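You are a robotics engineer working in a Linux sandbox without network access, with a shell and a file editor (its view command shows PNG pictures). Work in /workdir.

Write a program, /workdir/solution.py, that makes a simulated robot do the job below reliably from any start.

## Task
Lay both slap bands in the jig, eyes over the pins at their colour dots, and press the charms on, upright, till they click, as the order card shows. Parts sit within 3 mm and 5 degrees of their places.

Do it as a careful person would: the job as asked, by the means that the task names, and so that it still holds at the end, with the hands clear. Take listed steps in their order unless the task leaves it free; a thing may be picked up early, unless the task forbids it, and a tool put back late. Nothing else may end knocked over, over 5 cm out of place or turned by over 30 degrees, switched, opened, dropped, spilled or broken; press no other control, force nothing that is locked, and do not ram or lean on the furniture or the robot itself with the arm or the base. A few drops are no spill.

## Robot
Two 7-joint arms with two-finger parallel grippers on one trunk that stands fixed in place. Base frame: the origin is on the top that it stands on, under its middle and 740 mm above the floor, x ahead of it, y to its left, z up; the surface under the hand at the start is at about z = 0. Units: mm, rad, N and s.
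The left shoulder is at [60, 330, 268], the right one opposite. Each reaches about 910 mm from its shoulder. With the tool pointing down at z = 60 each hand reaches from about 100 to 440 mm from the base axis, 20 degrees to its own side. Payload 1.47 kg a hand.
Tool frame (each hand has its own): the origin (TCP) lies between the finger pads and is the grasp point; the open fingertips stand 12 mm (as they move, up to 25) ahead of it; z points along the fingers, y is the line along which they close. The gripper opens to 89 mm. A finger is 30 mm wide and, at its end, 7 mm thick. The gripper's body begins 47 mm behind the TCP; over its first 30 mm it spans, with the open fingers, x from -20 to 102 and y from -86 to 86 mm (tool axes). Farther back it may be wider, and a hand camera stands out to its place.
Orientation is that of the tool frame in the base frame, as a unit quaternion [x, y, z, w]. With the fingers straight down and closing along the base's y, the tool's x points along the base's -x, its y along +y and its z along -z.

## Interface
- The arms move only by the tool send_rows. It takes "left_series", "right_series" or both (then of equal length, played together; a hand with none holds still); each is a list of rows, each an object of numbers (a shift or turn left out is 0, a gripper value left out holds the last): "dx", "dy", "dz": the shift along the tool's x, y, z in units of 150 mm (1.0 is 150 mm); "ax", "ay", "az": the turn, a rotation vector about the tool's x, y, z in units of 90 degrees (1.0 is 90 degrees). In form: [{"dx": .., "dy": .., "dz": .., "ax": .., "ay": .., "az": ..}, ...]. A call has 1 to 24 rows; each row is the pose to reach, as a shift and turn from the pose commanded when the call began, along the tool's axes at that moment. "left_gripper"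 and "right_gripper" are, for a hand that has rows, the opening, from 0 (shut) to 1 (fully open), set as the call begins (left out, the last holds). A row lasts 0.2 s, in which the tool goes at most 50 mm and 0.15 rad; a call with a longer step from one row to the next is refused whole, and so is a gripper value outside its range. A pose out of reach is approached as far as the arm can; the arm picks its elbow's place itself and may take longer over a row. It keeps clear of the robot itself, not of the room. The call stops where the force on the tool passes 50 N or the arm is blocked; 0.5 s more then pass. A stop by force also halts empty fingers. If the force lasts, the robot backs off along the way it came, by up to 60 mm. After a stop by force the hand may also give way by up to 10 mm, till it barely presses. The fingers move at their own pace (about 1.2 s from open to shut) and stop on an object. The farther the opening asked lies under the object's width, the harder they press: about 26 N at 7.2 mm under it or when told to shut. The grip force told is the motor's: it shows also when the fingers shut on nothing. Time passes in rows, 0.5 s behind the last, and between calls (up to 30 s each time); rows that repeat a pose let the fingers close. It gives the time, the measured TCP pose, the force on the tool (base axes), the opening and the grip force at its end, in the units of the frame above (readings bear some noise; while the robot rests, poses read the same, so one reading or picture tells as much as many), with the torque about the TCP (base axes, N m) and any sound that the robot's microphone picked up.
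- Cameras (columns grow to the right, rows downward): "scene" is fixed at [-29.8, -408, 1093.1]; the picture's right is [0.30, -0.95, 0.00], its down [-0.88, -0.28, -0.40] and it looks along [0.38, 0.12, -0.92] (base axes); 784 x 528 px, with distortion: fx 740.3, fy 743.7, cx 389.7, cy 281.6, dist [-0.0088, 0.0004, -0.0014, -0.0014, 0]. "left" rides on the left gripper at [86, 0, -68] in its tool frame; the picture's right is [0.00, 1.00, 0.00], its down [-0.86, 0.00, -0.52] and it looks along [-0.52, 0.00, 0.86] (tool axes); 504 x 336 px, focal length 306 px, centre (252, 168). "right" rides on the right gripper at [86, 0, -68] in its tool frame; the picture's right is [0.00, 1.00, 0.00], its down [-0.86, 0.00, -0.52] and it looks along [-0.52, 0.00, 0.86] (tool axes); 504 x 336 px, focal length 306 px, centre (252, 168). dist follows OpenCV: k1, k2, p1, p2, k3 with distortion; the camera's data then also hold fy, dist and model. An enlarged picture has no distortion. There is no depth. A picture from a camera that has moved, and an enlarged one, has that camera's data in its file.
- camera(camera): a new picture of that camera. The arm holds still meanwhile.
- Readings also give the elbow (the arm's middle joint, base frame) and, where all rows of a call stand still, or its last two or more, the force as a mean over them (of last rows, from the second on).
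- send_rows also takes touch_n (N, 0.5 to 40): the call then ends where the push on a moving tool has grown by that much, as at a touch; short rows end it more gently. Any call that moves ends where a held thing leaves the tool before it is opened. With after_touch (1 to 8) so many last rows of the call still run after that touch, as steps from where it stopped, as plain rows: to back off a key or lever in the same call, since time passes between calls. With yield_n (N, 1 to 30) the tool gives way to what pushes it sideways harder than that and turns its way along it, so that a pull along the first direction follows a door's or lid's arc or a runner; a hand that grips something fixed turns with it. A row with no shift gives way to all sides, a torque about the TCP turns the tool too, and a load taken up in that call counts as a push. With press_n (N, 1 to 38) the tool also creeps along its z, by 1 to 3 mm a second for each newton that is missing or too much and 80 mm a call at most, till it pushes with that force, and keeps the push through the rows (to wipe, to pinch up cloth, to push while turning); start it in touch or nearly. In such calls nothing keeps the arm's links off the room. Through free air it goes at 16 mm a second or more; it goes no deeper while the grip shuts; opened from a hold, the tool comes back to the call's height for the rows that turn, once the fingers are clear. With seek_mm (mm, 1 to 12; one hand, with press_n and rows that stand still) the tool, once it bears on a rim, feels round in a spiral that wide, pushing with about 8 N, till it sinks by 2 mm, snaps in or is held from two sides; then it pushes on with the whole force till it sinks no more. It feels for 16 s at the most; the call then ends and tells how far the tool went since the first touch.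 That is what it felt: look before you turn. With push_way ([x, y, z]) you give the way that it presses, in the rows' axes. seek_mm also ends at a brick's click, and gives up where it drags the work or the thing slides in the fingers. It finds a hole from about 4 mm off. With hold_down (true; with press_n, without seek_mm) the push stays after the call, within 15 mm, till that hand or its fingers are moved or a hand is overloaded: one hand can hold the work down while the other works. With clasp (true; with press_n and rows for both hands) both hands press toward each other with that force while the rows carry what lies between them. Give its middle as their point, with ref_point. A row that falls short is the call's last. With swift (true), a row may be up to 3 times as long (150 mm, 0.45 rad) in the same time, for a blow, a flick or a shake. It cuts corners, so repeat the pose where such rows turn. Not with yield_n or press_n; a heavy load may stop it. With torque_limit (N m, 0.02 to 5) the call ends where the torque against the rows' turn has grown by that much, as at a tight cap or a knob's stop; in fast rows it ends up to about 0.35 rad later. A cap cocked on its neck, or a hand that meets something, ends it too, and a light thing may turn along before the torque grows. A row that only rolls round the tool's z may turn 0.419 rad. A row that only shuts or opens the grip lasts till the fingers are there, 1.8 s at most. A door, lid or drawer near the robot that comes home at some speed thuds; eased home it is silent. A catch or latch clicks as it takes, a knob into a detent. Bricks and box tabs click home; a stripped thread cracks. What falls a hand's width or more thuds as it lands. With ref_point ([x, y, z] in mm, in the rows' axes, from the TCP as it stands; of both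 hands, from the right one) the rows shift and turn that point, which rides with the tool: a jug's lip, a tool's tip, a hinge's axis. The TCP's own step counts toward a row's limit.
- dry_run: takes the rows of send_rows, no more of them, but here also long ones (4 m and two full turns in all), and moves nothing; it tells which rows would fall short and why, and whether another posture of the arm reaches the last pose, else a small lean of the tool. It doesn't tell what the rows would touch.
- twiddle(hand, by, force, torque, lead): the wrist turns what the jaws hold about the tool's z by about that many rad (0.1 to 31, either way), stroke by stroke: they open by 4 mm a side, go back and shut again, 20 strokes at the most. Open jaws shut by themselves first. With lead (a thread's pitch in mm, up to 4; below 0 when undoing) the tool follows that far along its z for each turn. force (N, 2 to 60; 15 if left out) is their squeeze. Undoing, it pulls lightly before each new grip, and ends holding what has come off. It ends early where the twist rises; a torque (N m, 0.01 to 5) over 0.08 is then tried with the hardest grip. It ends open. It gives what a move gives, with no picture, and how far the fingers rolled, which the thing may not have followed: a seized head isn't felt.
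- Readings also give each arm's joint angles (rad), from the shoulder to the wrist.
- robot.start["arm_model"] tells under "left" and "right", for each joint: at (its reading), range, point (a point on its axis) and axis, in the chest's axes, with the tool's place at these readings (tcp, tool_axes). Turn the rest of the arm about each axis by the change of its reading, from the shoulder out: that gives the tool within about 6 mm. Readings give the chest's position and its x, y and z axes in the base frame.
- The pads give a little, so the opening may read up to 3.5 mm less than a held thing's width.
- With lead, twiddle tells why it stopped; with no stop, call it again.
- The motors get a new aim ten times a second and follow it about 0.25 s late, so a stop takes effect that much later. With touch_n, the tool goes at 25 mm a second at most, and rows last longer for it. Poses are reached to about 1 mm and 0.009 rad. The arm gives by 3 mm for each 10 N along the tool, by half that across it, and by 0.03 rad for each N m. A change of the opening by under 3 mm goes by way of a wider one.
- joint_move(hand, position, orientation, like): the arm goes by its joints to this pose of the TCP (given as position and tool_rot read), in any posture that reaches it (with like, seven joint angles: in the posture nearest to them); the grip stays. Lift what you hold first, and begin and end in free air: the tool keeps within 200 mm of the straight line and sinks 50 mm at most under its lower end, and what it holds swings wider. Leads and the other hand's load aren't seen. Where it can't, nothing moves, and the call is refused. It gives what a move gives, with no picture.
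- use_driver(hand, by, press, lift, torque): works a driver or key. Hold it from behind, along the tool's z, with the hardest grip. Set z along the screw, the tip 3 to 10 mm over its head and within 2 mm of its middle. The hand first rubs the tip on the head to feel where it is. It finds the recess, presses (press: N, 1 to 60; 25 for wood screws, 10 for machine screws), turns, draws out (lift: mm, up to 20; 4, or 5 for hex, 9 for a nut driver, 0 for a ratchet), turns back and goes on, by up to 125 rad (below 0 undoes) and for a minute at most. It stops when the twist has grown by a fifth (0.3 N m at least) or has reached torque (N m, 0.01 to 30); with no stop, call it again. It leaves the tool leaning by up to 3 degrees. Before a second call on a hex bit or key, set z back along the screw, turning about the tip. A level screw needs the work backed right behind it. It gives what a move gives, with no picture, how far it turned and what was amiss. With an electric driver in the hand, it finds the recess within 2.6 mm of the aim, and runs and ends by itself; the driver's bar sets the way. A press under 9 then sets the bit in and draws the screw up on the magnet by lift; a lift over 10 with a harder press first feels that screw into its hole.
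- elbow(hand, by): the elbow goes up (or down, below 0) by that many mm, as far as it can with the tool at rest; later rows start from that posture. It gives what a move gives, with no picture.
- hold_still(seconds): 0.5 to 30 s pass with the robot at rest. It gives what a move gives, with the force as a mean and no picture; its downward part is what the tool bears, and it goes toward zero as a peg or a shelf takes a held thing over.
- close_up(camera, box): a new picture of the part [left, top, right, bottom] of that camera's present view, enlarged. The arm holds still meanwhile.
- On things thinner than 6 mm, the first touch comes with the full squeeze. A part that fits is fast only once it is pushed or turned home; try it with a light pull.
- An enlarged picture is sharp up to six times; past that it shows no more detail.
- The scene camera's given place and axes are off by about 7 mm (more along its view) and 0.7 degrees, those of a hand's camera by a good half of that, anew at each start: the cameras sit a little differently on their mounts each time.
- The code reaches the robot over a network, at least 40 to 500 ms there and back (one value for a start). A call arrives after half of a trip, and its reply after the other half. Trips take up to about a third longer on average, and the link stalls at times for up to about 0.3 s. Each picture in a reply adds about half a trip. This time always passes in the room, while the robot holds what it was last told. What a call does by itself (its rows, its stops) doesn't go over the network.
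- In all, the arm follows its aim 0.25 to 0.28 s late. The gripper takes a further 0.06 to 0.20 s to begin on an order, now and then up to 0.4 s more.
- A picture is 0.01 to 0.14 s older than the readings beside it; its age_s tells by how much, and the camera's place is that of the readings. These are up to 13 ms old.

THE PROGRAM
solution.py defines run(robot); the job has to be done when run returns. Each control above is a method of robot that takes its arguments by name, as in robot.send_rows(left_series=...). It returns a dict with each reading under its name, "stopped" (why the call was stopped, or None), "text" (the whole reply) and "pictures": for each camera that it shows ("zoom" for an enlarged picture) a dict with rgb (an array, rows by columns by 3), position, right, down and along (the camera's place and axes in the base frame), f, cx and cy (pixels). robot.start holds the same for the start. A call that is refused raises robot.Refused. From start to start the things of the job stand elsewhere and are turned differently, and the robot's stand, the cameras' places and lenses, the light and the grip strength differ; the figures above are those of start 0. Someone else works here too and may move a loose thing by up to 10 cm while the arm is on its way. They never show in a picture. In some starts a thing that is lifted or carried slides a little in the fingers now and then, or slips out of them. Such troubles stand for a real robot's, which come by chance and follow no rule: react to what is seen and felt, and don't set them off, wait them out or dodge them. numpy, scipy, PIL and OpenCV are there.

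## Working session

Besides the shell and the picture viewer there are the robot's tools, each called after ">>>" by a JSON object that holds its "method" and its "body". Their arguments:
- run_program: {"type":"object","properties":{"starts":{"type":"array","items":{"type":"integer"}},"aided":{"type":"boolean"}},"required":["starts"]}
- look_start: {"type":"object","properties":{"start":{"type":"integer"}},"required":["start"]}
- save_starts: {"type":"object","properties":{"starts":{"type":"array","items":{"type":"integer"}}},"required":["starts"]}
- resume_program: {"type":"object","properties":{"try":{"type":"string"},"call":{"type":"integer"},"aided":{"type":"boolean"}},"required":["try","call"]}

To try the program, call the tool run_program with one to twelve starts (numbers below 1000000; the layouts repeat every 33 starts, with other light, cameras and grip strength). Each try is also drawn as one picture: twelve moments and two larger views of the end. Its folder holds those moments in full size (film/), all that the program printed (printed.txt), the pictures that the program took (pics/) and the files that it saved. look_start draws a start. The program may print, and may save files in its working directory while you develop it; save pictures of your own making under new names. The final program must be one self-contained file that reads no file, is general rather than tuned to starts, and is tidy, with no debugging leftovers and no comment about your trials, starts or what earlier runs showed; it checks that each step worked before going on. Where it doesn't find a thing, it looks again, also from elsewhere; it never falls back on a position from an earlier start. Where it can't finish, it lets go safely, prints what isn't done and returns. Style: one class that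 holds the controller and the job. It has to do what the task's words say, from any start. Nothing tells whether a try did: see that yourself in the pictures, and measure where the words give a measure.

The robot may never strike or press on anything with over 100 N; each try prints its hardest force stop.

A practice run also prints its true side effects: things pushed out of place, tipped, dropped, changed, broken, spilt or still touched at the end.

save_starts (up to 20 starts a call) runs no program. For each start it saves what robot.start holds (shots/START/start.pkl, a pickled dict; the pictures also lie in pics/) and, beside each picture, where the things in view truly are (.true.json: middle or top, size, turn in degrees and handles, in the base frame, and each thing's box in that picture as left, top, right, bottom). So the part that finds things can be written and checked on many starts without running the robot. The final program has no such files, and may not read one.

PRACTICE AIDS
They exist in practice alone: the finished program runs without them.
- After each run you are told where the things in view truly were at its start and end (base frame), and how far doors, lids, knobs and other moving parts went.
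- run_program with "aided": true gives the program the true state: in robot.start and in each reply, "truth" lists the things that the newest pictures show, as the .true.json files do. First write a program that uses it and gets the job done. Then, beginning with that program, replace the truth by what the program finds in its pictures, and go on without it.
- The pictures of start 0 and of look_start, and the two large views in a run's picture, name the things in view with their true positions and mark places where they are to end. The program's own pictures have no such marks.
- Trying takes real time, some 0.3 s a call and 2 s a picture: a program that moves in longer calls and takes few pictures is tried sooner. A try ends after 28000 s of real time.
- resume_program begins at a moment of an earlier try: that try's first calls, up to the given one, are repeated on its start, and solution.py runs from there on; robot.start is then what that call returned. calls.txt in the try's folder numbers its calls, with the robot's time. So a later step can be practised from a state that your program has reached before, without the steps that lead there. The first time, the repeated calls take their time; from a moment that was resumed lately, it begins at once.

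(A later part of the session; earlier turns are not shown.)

```bash
cd /workdir; cat src/f_ctrl.py
```

```text
# ---------------------------------------------------------------- the robot and the job

OPEN, CHARM_OPENING, BAND_OPENING = 89.0, 32.0, 36.0
CARRY, HOVER, AIRY, HIGH = 82.0, 100.0, 220.0, 340.0
NEAR, FAR, ROLL = 212.0, 700.0, rad(165)
FLIP = rad(140)
WRIST = lattice((-75, 0, 60, 110), (-55, 0, 55), (-110, -160, -210))
BAND_HOLDS = (0, -20, 20, -44, 44, -70, 70, -94, 84)
PUSHES = (18.0, 26.0, 34.0)
ATTEMPTS = 6


@lru_cache(maxsize=None)
def hand_corners(opening):
    """Points on the outside of the hand and its camera, in tool axes."""
    wide = 42 + opening / 2
    return np.vstack([finger_corners(opening, 1), finger_corners(opening, -1),
                      lattice((-20, 0, 20), np.linspace(-wide, wide, 5), (-47, -77)),
                      lattice((60, 102), (-45, 0, 45), (-47, -77))])


def underfoot(pose, obstacles, margin=1.5):
    """How many of the obstacle points (x, y, top) the fingertips would meet in taking a charm."""
    along, across = np.abs((obstacles[:, :2] - pose[:2, 3]) @ pose[:2, :2]).T
    return int(((along < 15 + margin) & (across > CHARM_WIDTH / 2 - margin) & (across < CHARM_OPENING / 2 + 7 + margin)
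                & (obstacles[:, 2] > pose[2, 3] - tip_reach(CHARM_OPENING) - 1.5)).sum())


def disc_points(place, top, radii=(5, 10)):
    return np.vstack([ring(place[0], place[1], top, radius, np.arange(0, 360, 15)) for radius in radii])


class Bracelets:
    """Drives both arms through the job. A step that fails raises an error and is taken up anew;
    poses that failed are barred till a LookupError tells that no others are left.

    An arm works in one of three postures: 0 is the plain one; in 1 and -1 the wrist is flipped
    outward, one way round or the other, so that the hand reaches close to the arm's own stand.
    """

    def __init__(self, robot):
        self.robot, self.now = robot, robot.start
        self.base = {hand: np.array(robot.start['arm_model'][hand]['point'][0][:2]) for hand in SIDE}
        self.seat = {hand: np.eye(4) for hand in SIDE}
        self.mount, self.sightings = {}, {hand: {} for hand in SIDE}
        for hand in SIDE:
            self.place_camera(hand, robot.start['pictures'][hand])
        self.aim = {hand: self.pose(hand) for hand in SIDE}
        self.posture, self.barred = dict.fromkeys(SIDE, 0), []
        self.hand, self.held, self.stud = 'left', None, Thing()
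        self.jig, self.jig_known = None, False
        self.card = self.table = self.room = None
        self.table_colour, self.calibrated = {}, set()
        self.lanes = [Thing(y=y, colour=None, band=None, laid=False, done=False, failures=0) for y in LANES]
        self.slots, self.designs, self.charms, self.fallen, self.views, self.leads = [], [], [], [], [], []
        self.spots, self.surveys, self.tips, self.reviewed = np.empty((0, 3)), 0, 0, False

    # ------------------------------------------------------------ what an arm can do

    def pose(self, hand=None):
        hand = hand or self.hand
        return frame(self.now[hand + '_position'], Rotation.from_quat(self.now[hand + '_tool_rot']).as_rotvec())

    def opening(self, hand=None):
        return self.now[(hand or self.hand) + '_width']

    def spoke(self, hand, pose):
        """The way from an arm's stand to its wrist."""
        return pose[:2, 3] - 247 * pose[:2, 2] - self.base[hand]

    def bearing(self, hand, pose):
        return np.arctan2(*self.spoke(hand, pose)[::-1])

    def roll(self, hand, pose, posture=0):
        """The tool's yaw against the arm's direction, outward positive, within the wrist's one full turn."""
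        yaw = np.arctan2(pose[0, 1], -pose[1, 1])
        return wrap(SIDE[hand] * (yaw - self.bearing(hand, pose)) - posture * FLIP) + posture * FLIP

    def posture_for(self, hand, *poses):
        nearest = min(poses, key=lambda pose: norm(self.spoke(hand, pose)))
        return 0 if norm(self.spoke(hand, nearest)) > NEAR else 1 if self.roll(hand, nearest) > 0 else -1

    def slack(self, hand, pose, posture):
        """About how many mm this pose lies inside what the arm reaches."""
        radius, roll = norm(self.spoke(hand, pose)), self.roll(hand, pose, posture)
        limits = (norm(self.spoke(OTHER[hand], pose)) - 185,
                  60 * (ROLL - abs(roll - posture * np.interp(radius, (200, 300), (FLIP, rad(170))))))
        if posture:
            return min(*limits, radius - np.clip(109 + 40 * abs(wrap(roll)), 129, 182), 420 - radius, 440 - pose[0, 3])
        return min(*limits, radius - NEAR, FAR - radius)

    def free(self, poses, opening, load=None):
        """Whether the hand and its load keep off the card and the robot's stands in all these poses."""
        corners = hand_corners(round(opening)) if load is None else np.vstack([hand_corners(round(opening)), load])
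        points = np.vstack([carry(pose, corners) for pose in poses])
        stands = [(base, 62) for base in self.base.values()] + [((0, 0), 55)]
        low = points[points[:, 2] < 330, :2]
        if any((norm(low - place, axis=1) < radius).any() for place, radius in stands):
            return False
        if self.card is None:
            return True
        points = np.vstack([points] + [carry(pose, WRIST) for pose in poses])
        local = carry(inv(self.card), points)
        beside = (local[:, 0] < CARD_FACE[0, 0] - 10) | (local[:, 0] > CARD_FACE[-1, 0] + 10)
        return bool((beside | (local[:, 2] > 10) | (points[:, 2] > carry(self.card, CARD_FACE)[:, 2].max() + 20)).all())

    def within(self, hand, pose, opening, posture=0, load=None):
        """Whether this hand should be able to come down to the pose, and has not failed to."""
        return (self.slack(hand, pose, posture) > 0
                and not any(who == hand and apart(pose, bad) < 10 and abs(wrap(heading(pose) - heading(bad))) < 0.3
                            for who, bad in self.barred)
                and self.free([raised(pose, by) for by in (0, 35, 70)], opening, load))

    # ------------------------------------------------------------ moving

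    def line(self, hand, start, goal, step=45.0, posture=None):
        """Poses from start to goal, a row apart; they bend round the arm's stand and slow down at the end.

        The tool turns the short way or, given a posture, the way that the wrist can.
        """
        turns = [SIDE[hand] * self.roll(hand, pose, posture or 0) + self.bearing(hand, pose) for pose in (start, goal)]
        yaw = wrap(turns[1] - turns[0]) if posture is None else turns[1] - turns[0]
        lean = turn_between(level((0, 0, 0), yaw) @ start, goal)
        places = np.linspace(start[:3, 3], goal[:3, 3], 60)
        spokes = places[:, :2] - self.base[hand]
        radii = norm(spokes, axis=1)
        places[:, :2] += spokes * np.maximum(min(radii[0], radii[-1], 300) / radii - 1, 0)[:, None]
        run = np.r_[0, np.cumsum(norm(np.diff(places, axis=0), axis=1) + 1e-9)]
        count = max(1, np.ceil(run[-1] / step), np.ceil((abs(yaw) + norm(lean)) / 0.145))
        poses = []
        for share in np.r_[np.arange(1, count), count - 0.35, count] / count:
            pose = level((0, 0, 0), yaw * share) @ start @ frame(turn=lean * share)
            pose[:3, 3] = [np.interp(share * run[-1], run, column) for column in places.T]
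            poses.append(pose)
        return poses

    def routes(self, goal, opening):
        """Ways up, across and to the goal that keep the working hand and its load off the room."""
        def moved(pose, x=None, z=0.0):
            return frame((0 if x is None else x - pose[0, 3], 0, max(0.0, z - pose[2, 3]))) @ pose

        start = self.aim[self.hand]
        load = carry(self.held.grasp, self.held.points) if self.held else None
        if apart(start, goal) < 6 and norm(turn_between(start, goal)) < 0.1:
            yield self.line(self.hand, start, goal, 30.0)
        for z in (CARRY, HIGH):
            first, last = moved(start, z=z), moved(goal, z=z)
            for vias in ([], [moved(first, 340)], [moved(last, 340)], [moved(first, 340), moved(last, 340)]):
                stops = [start, first, *vias, last, goal]
                legs = [self.line(self.hand, a, b, posture=self.posture[self.hand])
                        if np.abs(a - b).max() > 1e-6 else [] for a, b in zip(stops, stops[1:])]
                if self.free(sum(legs[1:], [goal]), opening, load):
                    yield sum(legs, []) or [goal]

    @staticmethod
    def rows(origin, poses):
        rows, last = [], np.zeros(3)
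        for pose in poses:
            turn = turn_between(origin, pose)
            lap = 2 * np.pi * turn / max(norm(turn), 1e-9)
            last = min((turn, turn - lap, turn + lap), key=lambda other: norm(other - last))
            step = np.r_[carry(inv(origin), pose[:3, 3]) / 150, last / (np.pi / 2)]
            rows.append(dict(zip(('dx', 'dy', 'dz', 'ax', 'ay', 'az'), map(float, step))))
        return rows

    def reachable(self, poses):
        """Asks the robot whether the working hand could follow these poses from where it is."""
        few = poses[::-1][::len(poses) // 24 + 1][::-1]
        try:
            reply = self.robot.dry_run(**{self.hand + '_series': self.rows(self.aim[self.hand], few)})
        except self.robot.Refused:
            return False
        return 'short' not in reply['text']

    def play(self, paths, opening=None, **options):
        """Sends each hand along its poses and minds what is heard and felt. Returns whether they ran to the end."""
        count = max(map(len, paths.values()))
        paths = {hand: [self.aim[hand]] + poses + poses[-1:] * (count - len(poses)) for hand, poses in paths.items()}
        for first in range(0, count, 20):
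            call = {hand + '_series': self.rows(poses[first], poses[first + 1:first + 21])
                    for hand, poses in paths.items()}
            if opening is not None:
                call.update({hand + '_gripper': opening / OPEN for hand in paths})
            self.now = self.robot.send_rows(**call, **options)
            heard = self.now['text'].partition('heard')[2].partition('\n')[0]
            if 'snap' in heard or 'pop' in heard:
                self.stud.clicked = heard.rfind('snap') > heard.rfind('pop')
            if self.now['stopped']:
                break
        for hand, poses in paths.items():
            self.follow(hand, poses[-1], unsure=self.now['stopped'] or 'press_n' in options)
        self.mind_load()
        misses = [norm(self.pose(hand)[:3, 3] - poses[-1][:3, 3]) for hand, poses in paths.items()]
        return not self.now['stopped'] and max(misses) < 12

    def mind_load(self):
        if self.held and ('left the tool' in (self.now['stopped'] or '') or self.opening() < self.held.width - 5):
            self.held = None
            self.leads.append(self.pose())
            raise RuntimeError('the thing slipped out of the fingers')

    def follow(self, hand, goal, unsure):
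        """Updates the pose about which the hand's landings scatter; short moves average the scatter out."""
        miss = carry(inv(goal), self.pose(hand)[:3, 3])
        share = 1.0 if unsure or norm(miss) > 3 else min(1.0, 0.4 + norm(goal[:3, 3] - self.aim[hand][:3, 3]) / 200)
        self.aim[hand] = goal @ frame(share * miss, share * turn_between(goal, self.pose(hand)))

    def move(self, goal, step=45.0, **options):
        return self.play({self.hand: self.line(self.hand, self.aim[self.hand], goal, step)}, **options)

    def rise(self, height, step=45.0):
        if self.aim[self.hand][2, 3] < height - 3:
            self.move(raised(self.aim[self.hand], height - self.aim[self.hand][2, 3]), step)

    def grip(self, opening):
        self.play({self.hand: [self.aim[self.hand]]}, opening)

    def settle(self, goal, points, tolerance):
        """Corrects the hand till these points of it (tool axes) stand over their places at the goal."""
        for _ in range(3):
            if norm((carry(self.aim[self.hand], points) - carry(goal, points))[:, :2], axis=1).max() > tolerance:
                self.move(goal)

    def drifted(self):
        """Whether the working arm's elbow and wrist have wandered far from their posture."""
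        joints = self.now[self.hand + '_joint angles']
        return abs(joints[2]) > 1.1 or abs(joints[4] - np.pi * self.posture[self.hand]) > 1.0

    def take_posture(self, posture, goal):
        """Sets the joints anew, in free air on the arm's own side, with the wrist turned as for the goal."""
        hand, side = self.hand, SIDE[self.hand]
        place = np.r_[self.base[hand] + (237, side * 166), AIRY]
        ahead = self.bearing(hand, frame(place))
        roll = np.clip(self.roll(hand, goal, posture), 3.0 * posture - 2.8, 3.0 * posture + 2.8)
        there = tool(place, ahead + side * self.roll(hand, self.pose()))
        if not self.try_routes(there):
            self.rise(AIRY)
        like = [0.6 * posture - side * ahead, -0.3, -0.5 * posture, 2.4, 2.95 * posture,
                0.9 - 1.8 * abs(posture), roll - 2.9 * posture]
        turn = Rotation.from_matrix(tool(place, ahead + side * roll)[:3, :3]).as_quat()
        for _ in range(10):
            with suppress(self.robot.Refused):
                self.now = self.robot.joint_move(hand=hand, position=place.tolist(), orientation=turn.tolist(),
                                                 like=[float(angle) for angle in like])
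                break
        wrist = self.now[hand + '_joint angles'][4]
        self.aim[hand], self.posture[hand] = self.pose(), int(np.sign(wrist)) * (abs(wrist) > np.pi / 2)
        self.mind_load()
        if self.now['stopped']:
            raise RuntimeError(f"the change of posture ended early: {self.now['stopped']}")

    def try_routes(self, goal, opening=None, onward=None):
        """Goes to the goal by the first route that the arm agrees to, along with a further pose behind it."""
        further = [] if onward is None else self.line(self.hand, goal, onward)
        for poses in islice(self.routes(goal, opening or self.opening()), 3):
            if self.reachable(poses + further):
                if not self.play({self.hand: poses}, opening):
                    self.barred.append((self.hand, goal))
                    raise RuntimeError(f"the move ended early: {self.now['stopped'] or 'out of reach'}")
                return True
        return False

    def go(self, goal, opening=None, onward=None, posture=None):
        """Brings the working hand to the goal, by way of a new posture if need be. Returns whether it could."""
        stale = posture != self.posture[self.hand] or self.drifted() and apart(self.pose(), goal) > 60
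        if (posture is None or not stale) and self.try_routes(goal, opening, onward):
            return True
        posture = self.posture_for(self.hand, goal) if posture is None else posture
        self.take_posture(posture, goal)
        return self.posture[self.hand] == posture and self.try_routes(goal, opening, onward)

    def travel(self, goal, opening=None, onward=None, posture=None):
        if not self.go(goal, opening, onward, posture):
            self.barred.append((self.hand, goal))
            raise RuntimeError('no way to the next pose')

    def park(self, hand):
        goal = tool(np.r_[self.base[hand] + (50, SIDE[hand] * 390), 300], SIDE[hand] * rad(60))
        if apart(self.pose(hand), goal) > 20:
            self.hand = hand
            if not self.go(goal, posture=0):
                raise RuntimeError(f'the {hand} hand could not be parked')

    def use(self, hand):
        """Parks the other hand and makes this the working one."""
        self.park(OTHER[hand])
        self.hand = hand

    @contextmanager
    def other_hand(self):
        """Lets the other hand work for a while, as this one keeps its load."""
        hand, held = self.hand, self.held
        self.hand, self.held = OTHER[hand], None
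        try:
            yield
        finally:
            self.hand, self.held = hand, held

    # ------------------------------------------------------------ looking

    def place_camera(self, hand, picture):
        """The pose told for a picture's camera, less the steady offset that it shows against the tool's readings."""
        told, pose = camera_pose(picture), self.pose(hand)
        self.sightings[hand][pose.tobytes()] = (told[:3, 3] - carry(pose, CAMERA_PLACE), turn_between(pose, told))
        offset, turn = np.median(list(self.sightings[hand].values()), 0)
        self.mount[hand] = frame(CAMERA_PLACE, turn)
        return frame(-offset) @ told

    def look(self, point=None, zoom=1.0, hand=None):
        """A picture of a hand's camera, enlarged about a point, with the fingers left out."""
        hand = hand or self.hand
        box = np.r_[0, 0, PICTURE]
        if point is not None:
            whole = self.robot.start['pictures'][hand]
            seen = carry(inv(self.pose(hand) @ self.mount[hand] @ self.seat[hand]), point)
            half = PICTURE / 2 / zoom
            middle = np.clip(seen[:2] / max(seen[2], 1) * whole['f'] + (whole['cx'], whole['cy']), half, PICTURE - half)
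            box = np.round(np.r_[middle - half, middle + half])
        picture = self.robot.close_up(camera=hand, box=[int(edge) for edge in box])['pictures']['zoom']
        view = make_view(picture, self.place_camera(hand, picture), self.seat[hand])
        view.hand, view.tool = hand, view.told @ inv(self.mount[hand])
        margin = 1.0 if hand in self.calibrated else 5.0
        for side in (1, -1):
            hide(view, carry(view.tool, finger_corners(self.opening(hand), side)), margin)
        return view

    def camera_at(self, hand, place, yaw, pitch):
        pose = tool((0, 0, 0), yaw, pitch)
        return frame(place - carry(pose, self.mount[hand][:3, 3])) @ pose

    def aimed(self, hand, point, distance, yaw, pitch=0.0):
        """The tool pose that shows a point at this distance, above the fingers in the picture."""
        way = carry(tool((0, 0, 0), yaw, pitch), (-np.sin(rad(24)), 0, np.cos(rad(24))))
        return self.camera_at(hand, point - distance * way, yaw, pitch)

    def look_down_on(self, point, distance, yaw=0.0, period=rad(30), pitch=rad(15)):
        """Takes a picture of a point from above, if it can with this pitch and this yaw plus any number of periods."""
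        stations = []
        for hand, turn, lean in product(SIDE, rad(np.arange(0, 360, 30)), rad([0, -15, -30])):
            goal = self.aimed(hand, point, distance, yaw + turn, pitch + lean)
            if self.within(hand, goal, OPEN):
                effort = 0.2 * abs(self.roll(hand, goal) - self.roll(hand, self.pose(hand))) + 0.8 * (hand != self.hand)
                stations.append((effort + 2 * abs(wrap(turn, period)) + 2 * abs(lean), hand, goal))
        for _, hand, goal in sorted(stations, key=lambda station: station[0])[:5]:
            self.use(hand)
            if self.go(goal, OPEN, posture=0):
                return self.look()
        raise LookupError('no camera can be brought there')
```

```bash
cd /workdir; cat src/g_find.py
```

```text
    # ------------------------------------------------------------ finding

    def survey(self, for_charms=False):
        """Looks over the whole table with both cameras, each time from somewhat other places."""
        x, shift = ((385, 0), (430, 90), (330, 45), (470, 140))[self.surveys % 4]
        self.surveys += 1
        self.views = []
        for hand in sorted(SIDE, key=lambda hand: hand != self.hand):
            self.hand = hand
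            if self.posture[hand] or self.drifted():
                self.take_posture(0, self.pose())
            self.rise(HIGH)
        if for_charms:
            self.charms, self.fallen, self.spots = [], [], np.empty((0, 3))
        for y in (660 + shift / 3, 400 + shift, 140 + shift, 140)[:4 if shift else 3]:
            goals = {hand: self.camera_at(hand, (x, side * y, 440), -side * np.pi / 2, rad(24))
                     for hand, side in SIDE.items()}
            for _ in range(2):
                paths = {hand: self.line(hand, self.aim[hand], goal, posture=0) for hand, goal in goals.items()}
                if self.play(paths, OPEN):
                    break
            for hand in SIDE:
                self.views.append(self.look(hand=hand))
                if for_charms:
                    self.scan(self.views[-1])
        if self.table_colour:
            self.map_table()

    def map_table(self):
        """Maps the table's extent and how far each place on it is from anything that lies there."""
        bare = mosaic(self.views, [bare_table(view, self.table_colour[view.hand]) for view in self.views], 0.0) > 0.5
        labels, _ = ndimage.label(ndimage.binary_opening(bare, iterations=3))
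        sizes = np.bincount(labels.ravel())
        sizes[0] = 0
        ours = np.isin(labels, [label for label in np.nonzero(sizes > 1000)[0]
                                if norm(MAP[labels == label] - self.jig[:2, 3], axis=1).min() < 250])
        if ours.any():
            hull = cv2.convexHull(cv2.findNonZero(ours.astype(np.uint8)))
            self.table = cv2.fillConvexPoly(np.zeros(ours.shape, np.uint8), hull, 1)
            self.room = ndimage.distance_transform_edt(ours) * MAP_STEP

    def note_jig(self, pose):
        self.jig, self.jig_known = level((*pose[:2, 3], JIG_TOP), heading(pose)), True

    def find_jig(self):
        for lane in self.lanes:
            lane.done = False
        for _ in range(3):
            self.survey()
            found = locate_jig(self.views)
            if found and found.score > 0.45:
                guess = level((*found.pose[:2, 3], JIG_TOP), heading(found.pose))
                view = self.look_down_on(guess[:3, 3], 400)
                found = fit([view], JIG, guess, (9, 9, 5, .4, .4, 3), (10, 7, 4, 3, 2))
                if found.score > 0.45 and found.seen[1:3].all():
                    if not self.slots:
                        for lane, dot in zip(self.lanes, DOTS):
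                            lane.colour = colour_at([view], carry(found.pose, ring(*dot, 2.0)))
                    self.note_jig(found.pose)
                    return
        raise RuntimeError('the jig was not found')

    def calibrate(self, hand):
        """Finds how this hand's camera truly sits, from views of the jig all round."""
        self.use(hand)
        views, ahead = [], self.bearing(hand, self.jig)
        rounds = ((-125, 0), (-60, 22), (0, 0), (60, -10), (125, 20)), ((95, 0), (30, 15), (-30, -10), (-95, 15))
        for stations in rounds:
            for roll, pitch in stations:
                goal = self.aimed(hand, self.jig[:3, 3], 310, ahead + rad(roll), rad(pitch))
                if self.within(hand, goal, OPEN) and self.go(goal, OPEN, posture=0):
                    views.append(self.look())
            if len(views) >= 4:
                break
        found = fit(views, JIG, self.jig, (10, 10, .7, .05, .05, 3), (10, 8, 6, 4, 3, 2, 1.5, 1), calibrate=True)
        if len(views) < 2 or found.score < 0.5:
            self.jig_known = False
            raise RuntimeError('the jig was not where it had been seen')
        self.seat[hand] = found.seat
        self.note_jig(found.pose)
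        self.table_colour[hand] = colour_at(views, carry(self.jig, ring(0, 0, -JIG_TOP, 1) * (190, 130, 1)))
        self.calibrated.add(hand)
        for view in self.views:
            view.eye = view.told @ self.seat[view.hand]

    def read_card(self):
        """Finds the card and takes from it the sign for each stud."""
        middles = card_guesses(self.views, [lane.colour for lane in self.lanes])
        stations = (0, 350), (70, 380), (-70, 380), (0, 420), (140, 330), (-140, 330)
        for middle, (aside, back) in [*product(middles[:1], stations), *product(middles[1:], stations[:2])]:
            place = np.r_[middle + (-back, aside), 380]
            for hand in sorted(SIDE, key=lambda h: abs(norm(place[:2] - self.base[h]) - 350)):
                goal = self.camera_at(hand, place, np.pi - np.arctan2(aside, back), -rad(31))
                self.use(hand)
                if place[0] > 0 and abs(self.roll(hand, goal)) < rad(172) and self.go(goal, OPEN, posture=0):
                    if self.read_discs():
                        return
                    break
        self.jig_known = False
        raise RuntimeError('the order card could not be read')

    def read_discs(self):
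        view = self.look()
        found = locate_card(view, [lane.colour for lane in self.lanes])
        if found is None:
            return False
        self.card, rows = found
        designs, slots = [], []
        for lane, row in zip(self.lanes, rows):
            for x, place in zip(STUDS_X, row):
                disc = self.card @ frame(place)
                design = read_design(self.look(disc[:3, 3], 5.0), disc)
                if design is None:
                    return False
                known = [d for d in designs if mismatch(d, design) < 0.15 and same_colours(d.contrast, design.contrast)]
                designs += [] if known else [design]
                slots.append(Thing(lane=lane, x=x, design=(known or [design])[0],
                                   charm=None, clicked=False, done=False, failures=0))
        self.designs, self.slots = designs, slots
        return True

    def find_band(self, lane):
        """Looks for a lane's band: where something was lost, where the last survey showed it, then anew."""
        for attempt in range(3):
            if attempt:
                self.survey()
            for view in self.views:
                hide(view, carry(self.card, CARD_FACE), 8)
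            guesses, self.leads = self.leads + band_guesses(self.views, lane.colour)[:2], []
            for guess in guesses:
                for distance in (320, 360):
                    view = self.look_down_on(np.r_[guess[:2, 3], JIG_TOP], distance, heading(guess) + np.pi / 2, np.pi)
                    hide(view, carry(self.card, CARD_FACE), 8)
                    band = locate_band(view, lane.colour)
                    if band is not None:
                        return band
                    guess = next(iter(band_guesses([view], lane.colour)), None)
                    if guess is None:
                        break
        raise RuntimeError('a band was not found')

    def fit_band(self, views, lane, guess, spread, reaches=(5, 3, 2, 1, 0.7), model=BAND):
        """Fits a lane's band, leaving out the charms that are on it."""
        views = [Thing(**{**vars(view), 'clear': view.clear.copy()}) for view in views]
        for view, slot in product(views, self.slots):
            if slot.charm and slot.lane is lane:
                hide(view, carry(guess @ frame((slot.x, 0, CHARM_THICK)), CHARM_BODY), 1.0)
        return fit(views, Thing(**vars(model), colour=lane.colour), guess, spread, reaches)

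    def follow_jig(self, view):
        """Updates the jig's pose, for it slides under small pushes."""
        for reaches in ((3, 2, 1, 0.7), (12, 8, 5, 3, 2, 1, 0.7)):
            found = fit([view], JIG, self.jig, (reaches[0], reaches[0], .3, .1, .1, reaches[0] / 3), reaches)
            if found.score > 0.55 or (found.agree[1:] > 0.55).sum() >= 3:
                self.note_jig(found.pose)
                return
        if (found.seen[1:] > 5).sum() >= 3:
            self.jig_known = False
            raise RuntimeError('the jig is no longer where it was seen')

    def over_jig(self, place, margin=0.0):
        return bool((np.abs(carry(inv(self.jig), place)[:2]) < np.add((140, 75), margin)).all())

    def laid_band(self, view, lane):
        """Fits a band that is thought to lie flat in its lane."""
        guess = self.lane_pose(lane)
        return self.fit_band([view], lane, guess, (2, 2, .2, .1, .1, 1), (4, 2.5, 1.5, 1, 0.7), LAID_BAND)

    def search(self, place):
        """Looks for charms round a place where one was lost."""
        self.scan(self.look_down_on(np.r_[place[:2], CHARM_THICK], 340), place)

    def scan(self, view, near=None):
        """Enlarges each spot of this view that may be a charm and notes the charms of the order."""
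        hide(view, carry(self.card, CARD_FACE), 8)
        places, strengths = spots(view, CHARM_WIDTH, CHARM_THICK)
        wanted = (on_map(self.table, places) > 0.5) & (strengths > (0.05 if self.surveys < 3 else 0.035))
        for base in self.base.values():
            wanted &= norm(places[:, :2] - base, axis=1) > 80
        if near is not None:
            wanted &= norm(places[:, :2] - near[:2], axis=1) < 170
        self.spots = np.vstack([self.spots, places[wanted & (strengths > 0.075)]])
        taken = [self.slot_pose(slot)[:3, 3] for slot in self.slots if slot.charm]

        def known(place):
            pixel, distance = project(view, place)
            others = taken + [carry(charm.pose, CHARM_MIDDLE) for charm in self.charms + self.fallen]
            return any(norm(pixel - project(view, other)[0]) < 16 * view.f / distance for other in others)

        for index in np.nonzero(wanted)[0]:
            if not wanted[index] or known(places[index]):
                continue
            distance = project(view, places[index])[1]
            zoom = self.look(places[index], min(6.0, distance / 60), view.hand)
            shown = wanted & [visible(zoom, project(zoom, ring(*place, 16))[0]).all() for place in places]
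            wanted &= ~shown
            for charm in recognise(zoom, self.designs, distance):
                charm.pose = at_height(zoom, charm.pose, size_up(zoom, charm).pose[2, 3].clip(10, 33))
                noted = taken + [other.pose[:3, 3] for other in self.charms]
                if all(norm(charm.pose[:2, 3] - place[:2]) > 12 for place in noted):
                    charm.clutter = self.clutter(zoom, charm.pose)
                    self.charms.append(charm)
            for place in places[shown]:
                height = CHARM_THICK + JIG_TOP * self.over_jig(place)
                pose = None if known(place) else find_fallen([zoom], ground(zoom, project(zoom, place)[0], height))
                if pose is not None:
                    middle = carry(pose, CHARM_MIDDLE)
                    shift = ground(zoom, project(zoom, middle)[0], height) - middle
                    self.fallen.append(Thing(pose=frame(shift) @ pose))

    def clutter(self, view, pose):
        """Points round a charm where the view shows something else than the bare table."""
        points = lattice(*[np.arange(-36, 37, 2.0)] * 2, [0]) + (*pose[:2, 3], BOARD_TOP / 2)
        others = Thing(**{**vars(view), 'clear': view.clear.copy()})
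        hide(others, carry(pose, CHARM_BODY), 2.5)
        pixels, _ = project(view, points)
        bare = bare_table(view, self.table_colour[view.hand])
        covered = ndimage.binary_opening(~bare & (others.clear > 0.5), iterations=2)
        return points[sample(covered.astype(np.float32), pixels) > 0.5] + (0, 0, BOARD_TOP / 2)

    def measure_charm(self, design, point):
        """The charm of this design near a point under the hand, or None."""
        view = self.look(point, 3.0)
        taken = [project(view, self.slot_pose(slot)[:3, 3])[0] for slot in self.slots if slot.charm]
        pixel, distance = project(view, point)
        found = [charm for charm in recognise(view, self.designs, distance) if charm.design is design
                 and all(norm(charm.pixel - other) > 8 * view.f / distance for other in taken)]
        if not found:
            return None
        charm = size_up(view, min(found, key=lambda c: norm(c.pixel - pixel)))
        charm.pose = at_height(view, charm.pose, charm.pose[2, 3] - min(0.0, carry(charm.pose, CHARM_BODY)[:, 2].min()))
        if tilt(charm.pose) < LEANING and charm.pose[2, 3] < CHARM_LEVELS[1]:
            board = (norm(self.clutter(view, charm.pose)[:, :2] - charm.pose[:2, 3], axis=1) < 20).sum()
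            height = charm.pose[2, 3] + np.interp(board, (0, 80), (-2.5, 2.5))
            charm.pose = at_height(view, charm.pose, np.clip(height, *CHARM_LEVELS[:2]))
        charm.pose = laid_flat(view, charm.pose, CHARM_LEVELS)
        charm.clutter = self.clutter(view, charm.pose)
        return charm

    def lane_pose(self, lane):
        return self.jig @ frame((0, lane.y, BAND_THICK))

    def slot_pose(self, slot):
        return self.lane_pose(slot.lane) @ frame((slot.x, 0, CHARM_THICK))
```

```bash
cd /workdir; sed -n 1,330p src/h_job.py
```

```text
    # ------------------------------------------------------------ taking and leaving things

    def plans(self, hand, grasp, release, opening, cost, **more):
        """Yields the plan to carry a thing between these tool poses, if the hand can do so."""
        posture = self.posture_for(hand, grasp, release)
        if all(self.within(hand, pose, opening, posture) for pose in (grasp, release)):
            tight = max(0.0, 1 - min(self.slack(hand, pose, posture) for pose in (grasp, release)) / 15)
            yield Thing(hand=hand, grasp=grasp, release=release, opening=opening, posture=posture,
                        cost=cost + tight + 0.8 * abs(posture), **more)

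    def choose(self, plans):
        def cost(plan):
            poses = self.pose(plan.hand), plan.grasp, plan.release
            rolls = [self.roll(plan.hand, pose, plan.posture) for pose in poses]
            return plan.cost + 0.2 * np.abs(np.diff(rolls)).sum() + 0.6 * (plan.hand != self.hand)

        return min(plans, key=cost, default=None)

    def hover(self, plan, height=HOVER):
        self.use(plan.hand)
        self.travel(raised(plan.grasp, height - plan.grasp[2, 3]), plan.opening, plan.grasp, plan.posture)

    def take(self, thing, points, grasp, opening, width, shortfall=2.2):
        """Comes down on a thing, to the grasp or a touch at most this far above it, and shuts the fingers."""
        self.move(raised(grasp, 14), 30, opening=opening)
        self.settle(raised(grasp, 14), [(0, 0, 0)], 1.2)
        for _ in range(3):
            if not self.move(grasp, 3, touch_n=5.0) or abs(self.pose()[2, 3] - grasp[2, 3]) < 1.0:
                break
        blocked = self.now['stopped'] and self.pose()[2, 3] - grasp[2, 3] > shortfall
        if not blocked:
            self.grip(width - 8)
        if blocked or abs(self.opening() - width + 0.5) > 3:
            self.barred += [(hand, grasp @ level((0, 0, 0), turn)) for hand, turn in product(SIDE, (0, np.pi))]
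            self.leads.append(thing)
            self.grip(opening)
            raise RuntimeError('the fingers came down on something' if blocked else 'the thing is not in the fingers')
        self.held = Thing(grasp=inv(self.pose()) @ thing, points=points, width=width, opening=opening)
        self.held.grasp[1, 3] = 0

    def let_go(self):
        opening, self.held = self.held.opening, None
        self.grip(opening)
        self.move(raised(self.aim[self.hand], 20), 10)

    def free_places(self, held, hand, near, pitch=0.0):
        """Tool poses that set a held thing down on bare table, those near this point first."""
        places = MAP[::13, ::13].reshape(-1, 2)
        places = places[on_map(self.room, places) > 38]
        others = np.reshape([charm.pose[:2, 3] for charm in self.charms + self.fallen], (-1, 2))
        load = carry(held.grasp, held.points)
        lowest = carry(tool((0, 0, 0), 0, pitch), np.vstack([load, finger_corners(held.width, 1)]))[:, 2].min()
        for place in places[np.argsort(norm(places - near[:2], axis=1))]:
            if (norm(others - place, axis=1) > 50).all() and not self.over_jig((*place, 0), 42):
                for roll in rad([120, -120, 90, -90, 150, -150] if pitch else [0, 60, -60, 120, -120]):
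                    pose = tool((0, 0, 0.5 - lowest), self.bearing(hand, frame((*place, 0))) + roll, pitch)
                    pose[:2, 3] = place - carry(pose, load.mean(0))[:2]
                    body = carry(pose, np.vstack([hand_corners(held.opening), WRIST]))
                    if (on_map(self.room, carry(pose, load)).min() > 10
                            and on_map(self.room, body[body[:, 2] < 45]).min() > 0
                            and self.within(hand, pose, held.opening, 0, load)):
                        yield pose

    def set_down(self, release):
        """Puts the held thing on the table and returns where it was left."""
        self.travel(raised(release, 22), onward=release)
        self.move(raised(release, -0.5), 3, touch_n=3.0)
        if self.pose()[2, 3] - release[2, 3] > 6:
            self.room = np.minimum(self.room, norm(MAP - release[:2, 3], axis=2))
            raise RuntimeError('the place was not free')
        left = self.pose() @ self.held.grasp
        self.let_go()
        return level((*left[:2, 3], 0), heading(left))

    def put_aside(self, near):
        """Leaves the held thing on a free place near this point, to be looked for there."""
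        release = next(self.free_places(self.held, self.hand, near), None)
        if release is None:
            raise LookupError('no free place is left on the table')
        self.leads.append(self.set_down(release))

    def recover(self):
        """Leaves the working hand empty and off the work after a step has failed."""
        for attempt in range(5):
            try:
                if self.held and attempt < 3:
                    self.put_aside(self.pose()[:3, 3])
                elif self.held:
                    self.leads.append(self.pose())
                    self.move(raised(self.pose(), 20 - self.pose()[2, 3]), 3, touch_n=3.0)
                    self.let_go()
                self.rise(HOVER)
                return
            except Exception as trouble:
                print('While recovering:', trouble)

    # ------------------------------------------------------------ bands

    @staticmethod
    def band_hold(band, x, yaw):
        """The tool pose, in a band's frame, that takes it by its edges; the fingertips pass it where they can."""
        backed = abs(abs(x) - RIDGE_X) < 22 or min(abs(band[2, 3] - BAND_THICK - floor) for floor in (0, JIG_TOP)) < 1.5
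        return tool((x, 0, tip_reach(BAND_WIDTH) - BAND_THICK - (0.9 if backed else 2.3)), yaw)

    def band_plans(self, band, lane):
        for hand, x, yaw in product(SIDE, BAND_HOLDS, (0, np.pi)):
            hold = self.band_hold(band, x, yaw)
            cost = abs(x) / 50 + 0.3 * (x * np.cos(yaw) > 0) + 0.8 * (abs(abs(x) - RIDGE_X) < 22)
            yield from self.plans(hand, band @ hold, self.lane_pose(lane) @ hold, BAND_OPENING, cost, x=x, yaw=yaw)

    def lay_band(self, lane):
        """Finds a lane's band, takes it by its edges and lays it."""
        band, lane.band = self.find_band(lane) if lane.band is None else lane.band, None
        if tilt(band) > np.pi / 2:
            self.turn_band(band)
            return
        band = level(band[:3, 3], heading(band)) if abs(band[2, 0]) < rad(2) and tilt(band) < LEANING else band
        plan = self.choose(self.band_plans(band, lane))
        if plan is None:
            raise LookupError('no hand reaches both the band and its lane')
        self.hover(plan, 120)
        view = self.look()
        found = self.fit_band([view], lane, band, (2, 2, 1.5, .5, .5, 1))
        if found.score < 0.5 or apart(found.pose, band) > 5:
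            self.leads.append(band)
            raise RuntimeError('the band is no longer where it was seen')
        floors = [JIG_TOP] if self.over_jig(found.pose[:3, 3]) else [0.0, REST_TOP]
        band = laid_flat(view, found.pose, np.add(floors, BAND_THICK))
        self.take(band, BAND_BODY, band @ self.band_hold(band, plan.x, plan.yaw), BAND_OPENING, BAND_WIDTH)
        if not any(self.seat_band(lane, feel) for feel in (False, False, True, True)):
            raise RuntimeError('the band did not go down over its pin')
        lane.laid = True
        self.let_go()

    def turn_band(self, band):
        """Turns over a band that has fallen on its face: one hand lifts it and the other lays it down."""
        back = level(carry(band, (0, 0, -BAND_THICK)), heading(band)) @ frame(turn=(0, -np.arcsin(band[2, 0]), 0))
        plan = self.choose(plan for hand, x, yaw in product(SIDE, BAND_HOLDS, (0, np.pi))
                           for pose in [back @ tool((x, 0, tip_reach(BAND_WIDTH) - 12), yaw)]
                           for plan in self.plans(hand, pose, pose, BAND_OPENING, abs(x) / 50))
        if plan is None:
            raise LookupError('no hand reaches the fallen band')
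        self.hover(plan)
        self.take(back, BAND_BODY, plan.grasp, BAND_OPENING, BAND_WIDTH, 7.5)
        self.hand_over()
        self.put_aside(self.workplace(self.hand))

    def hand_over(self):
        """Holds the band upright between the arms, where the other hand takes it from its other face."""
        giver, held = self.hand, self.held
        offset = np.copysign(56.0, held.grasp[0, 3])
        waiting = {hand: tool((350, side * 170, 220), -side * np.pi / 2) for hand, side in SIDE.items()}
        giving = tool((350, SIDE[giver] * 20, 220 - offset / 2), heading(waiting[giver]), np.pi / 2)
        taking = giving @ frame((offset, 0, held.grasp[2, 3] - 6.5 + tip_reach(BAND_WIDTH)), (np.pi, 0, 0))
        self.travel(waiting[giver], posture=0)
        self.travel(giving)
        with self.other_hand():
            self.travel(waiting[self.hand], BAND_OPENING, posture=0)
            self.travel(taking @ frame((0, 0, -60)))
            self.move(taking @ frame((0, 0, -20)), 20)
            self.settle(taking @ frame((0, 0, -20)), [(0, 0, 0)], 1.2)
            if self.move(taking, 4, touch_n=4.0):
                self.grip(BAND_WIDTH - 8)
        if abs(self.opening(OTHER[giver]) - BAND_WIDTH) < 3.5:
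            self.hand, held.grasp = OTHER[giver], inv(self.pose(OTHER[giver])) @ self.pose() @ held.grasp
        with self.other_hand():
            self.grip(BAND_OPENING)
            self.move(self.aim[self.hand] @ frame((0, 0, -70)), 20)
            self.move(waiting[self.hand])
            self.park(self.hand)
        self.move(waiting[self.hand])
        if self.hand == giver:
            raise RuntimeError('the other hand did not get hold of the band')

    def seat_band(self, lane, feel):
        """Measures the held band and the jig, then lowers the eye over the pin. Returns whether it went down."""
        above = raised(self.lane_pose(lane), 70) @ inv(self.held.grasp)
        inward, ahead = -lane.y * self.jig[:3, 1], (50 + self.held.grasp[0, 3]) * above[:3, 0]
        stations = [frame(shift) @ above for shift in (inward + ahead, ahead, inward)]
        posture = self.posture[self.hand]
        self.travel(next((pose for pose in stations if self.slack(self.hand, pose, posture) > 5), above))
        view = self.look()
        guess = view.tool @ self.held.grasp
        fits = [self.fit_band([view], lane, guess @ frame((slid, 0, 0)), (3, 1.5, 1, .4, 2, 2))
                for slid in (0, -6, 6, -12, 12)]
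        band = max(fits, key=lambda result: result.score - apart(result.pose, guess) / 100)
        if band.score < 0.5:
            raise RuntimeError('the band is not seen in the hand')
        self.held.grasp = inv(view.tool) @ band.pose
        hide(view, carry(band.pose, BAND_BODY), 1.5)
        self.follow_jig(view)
        seated = self.lane_pose(lane) @ inv(self.held.grasp)
        lowest = JIG_TOP + tip_reach(BAND_WIDTH)
        seated = raised(seated, max(0.0, lowest - seated[2, 3]))
        self.travel(raised(seated, 11), onward=seated)
        self.settle(raised(seated, 11), carry(self.held.grasp, [(EYE_X, 0, 0), (GUIDES[0, 0], 0, 0)]), 0.45)
        self.move(raised(seated, -0.5), 1.5, touch_n=3.0)
        if feel and self.pose()[2, 3] - seated[2, 3] > 2.2:
            self.play({self.hand: [self.aim[self.hand]] * 2}, press_n=4.0, seek_mm=3.0)
        return self.pose()[2, 3] - seated[2, 3] < 2.2

    def check_band(self, lane):
        """Looks from both sides whether a band and its charms lie right; where the band does not, notes how it lies."""
        views, verdicts, ends = [], [], np.array([(EYE_X, 0, 0), (GUIDES[0, 0], 0, 0)])
        for side in (1, -1):
            across = heading(self.jig) + side * np.pi / 2
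            views.append(self.look_down_on(self.lane_pose(lane)[:3, 3], 220, across, 2 * np.pi, 0.0))
            self.follow_jig(views[-1])
            found = self.laid_band(views[-1], lane)
            misses = carry(inv(self.lane_pose(lane)) @ found.pose, ends) - ends
            verdicts.append(found.agree[0] > 0.6 and max(end_marks(found)) >= 5 and np.abs(misses[:, :2]).max() < 2.0)
        filled = [slot for slot in self.slots if slot.lane is lane and slot.charm]
        lane.laid = lane.done = any(verdicts) if filled else all(verdicts)
        for slot in filled:
            askew = self.measure_on_stud(slot, self.slot_pose(slot))
            slot.done = slot.done and askew is not None and abs(askew) < rad(3.5)
        if not lane.done:
            found = self.fit_band(views, lane, self.lane_pose(lane), (4, 4, 3, 2, 2, 2), (7, 5, 3, 2, 1, 0.7))
            if found.score > 0.6 and min(end_marks(found)) >= 5:
                lane.band = found.pose
            else:
                self.leads.append(self.lane_pose(lane))

    # ------------------------------------------------------------ bringing charms

    def jig_points(self, near):
        """Points (x, y, top) of the jig and of all that stands on it round a place, but for a stud right there."""
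        points = [lattice(np.linspace(-140, 140, 71), np.linspace(-75, 75, 31), [0])]
        points += [guide + lattice((-4, 0, 4), (-3.5, 3.5), [4]) for guide in GUIDES]
        for lane in self.lanes:
            points += [lattice(np.arange(-114, 115, 4), lane.y + np.array([-12, 0, 12]), [BAND_THICK])]
            points += [disc_points((EYE_X, lane.y), 8.0, [2.5])]
        for slot in self.slots:
            if apart(self.slot_pose(slot), near) > 8:
                top, radii = (BAND_THICK + CHARM_THICK, (5, 10)) if slot.charm else (BAND_THICK + 5, [3])
                points.append(disc_points((slot.x, slot.lane.y), top, radii))
        points = carry(self.jig, np.vstack(points))
        return points[norm(points[:, :2] - near[:2, 3], axis=1) < 45]

    def obstacles(self, charm):
        gaps = norm(self.spots[:, :2] - charm.pose[:2, 3], axis=1)
        others = [disc_points(place, BOARD_TOP + CHARM_THICK) for place in self.spots[(gaps > 20) & (gaps < 60)]]
        return np.vstack([charm.clutter, self.jig_points(charm.pose)] + others)

    @staticmethod
    def charm_grasp(charm, yaw, offset=0.0):
        """The tool pose that takes a charm at this pose with this yaw, the charm this far off the pads' middle."""
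        middle = carry(charm, CHARM_MIDDLE)
        tips = middle[2] - 2.0 if tilt(charm) < LEANING else max(middle[2] - 2.0, BOARD_TOP + 1.5)
        return tool((*middle[:2], tips + tip_reach(CHARM_WIDTH)), yaw) @ frame((-offset, 0, 0))

    def holds(self, slot):
        """The ways in which a hand could hold a charm that sits on this stud; across the band is best."""
        seat, holds = self.slot_pose(slot), []
        obstacles = self.jig_points(seat)
        for turn, offset in product(rad(np.arange(0, 360, 15)), (0, 6, -6)):
            pose = self.charm_grasp(seat, heading(seat) + turn, offset)
            if not underfoot(pose, obstacles):
                cost = 0.6 * abs(np.sin(turn)) + abs(offset) / 8
                holds += [plan for hand in SIDE
                          for plan in self.plans(hand, pose, pose, CHARM_OPENING, cost, slot=slot, offset=offset)]
        return holds

    def charm_plans(self, charm, holds):
        """Ways to take a flat charm so that it comes upright into one of these holds."""
        obstacles = self.obstacles(charm)
        for hold, fold in product(holds, range(charm.design.folds * (tilt(charm.pose) < LEANING))):
            turn = heading(hold.release) - heading(self.jig) + 2 * np.pi * fold / charm.design.folds
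            grasp = self.charm_grasp(charm.pose, heading(charm.pose) + turn, hold.offset)
            if not underfoot(grasp, obstacles):
                yield from self.plans(hold.hand, grasp, hold.release, CHARM_OPENING, hold.cost, slot=hold.slot)

    def relay_plans(self, charm, holds):
        """Ways to bring a charm to a free place on the table from which it can go into one of these holds."""
        obstacles, best = self.obstacles(charm), sorted(holds, key=lambda hold: hold.cost)[:6]
        leaning = tilt(charm.pose) > LEANING
        turns = rad([0, 10, -10, 180, 170, 190] if leaning else np.arange(0, 360, 15))
        for hand in SIDE:
            grasps = []
            for turn, offset in product(turns, (0, 7, -7)):
                pose = self.charm_grasp(charm.pose, facing(charm.pose) + turn, offset)
                cost = underfoot(pose, obstacles) + abs(offset) / 10 + leaning * (abs(np.sin(turn)) + 0.3 * abs(turn))
                grasps += self.plans(hand, pose, pose, CHARM_OPENING, cost)
            for plan in sorted(grasps, key=lambda plan: plan.cost)[:3]:
                held = self.would_hold(plan.grasp, charm)
                for release in islice(self.free_places(held, hand, self.workplace(best[0].hand)), 150):
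                    after = self.charm_at(charm.design, release @ held.grasp)
                    relays = list(self.plans(hand, plan.grasp, release, CHARM_OPENING, plan.cost, slot=None))
                    if relays and any(self.charm_plans(after, best)):
                        yield from relays
                        break

    def workplace(self, hand):
        """A place that this hand reaches with ease and the other one too."""
        return np.array([320.0, 0.3 * self.base[hand][1]])

    @staticmethod
    def would_hold(grasp, charm):
        return Thing(grasp=inv(grasp) @ charm.pose, points=CHARM_BODY, width=CHARM_WIDTH, opening=CHARM_OPENING)

    @staticmethod
    def charm_at(design, pose):
        return Thing(design=design, pose=level((*pose[:2, 3], CHARM_THICK), heading(pose)), clutter=np.empty((0, 3)))

    def plan_charm(self, charm, slots):
        holds = [hold for slot in slots for hold in self.holds(slot)]
        plan = holds and (self.choose(self.charm_plans(charm, holds)) or self.choose(self.relay_plans(charm, holds)))
        if not plan:
            raise LookupError('no hand can take this charm to its stud')
        return plan

    def forget(self, charm):
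        self.charms = [other for other in self.charms if other is not charm]
        self.spots = self.spots[norm(self.spots[:, :2] - charm.pose[:2, 3], axis=1) > 20]

    def bring_charm(self, charm, slots):
        """Sets a charm on one of these studs, by way of a free place if need be."""
        looks = 0
        for _ in range(10):
            plan = self.plan_charm(charm, slots)
            there = apart(self.pose(), plan.grasp) < 30 and norm(turn_between(self.pose(), plan.grasp)) < 0.6
            if looks and there and plan.hand == self.hand and plan.posture == self.posture[self.hand]:
                self.forget(charm)
                self.take(charm.pose, CHARM_BODY, plan.grasp, CHARM_OPENING, CHARM_WIDTH)
                if plan.slot:
                    self.seat_charm(charm, plan)
                    return
                charm, looks = self.charm_at(charm.design, self.set_down(plan.release)), 0
                self.charms.append(charm)
```

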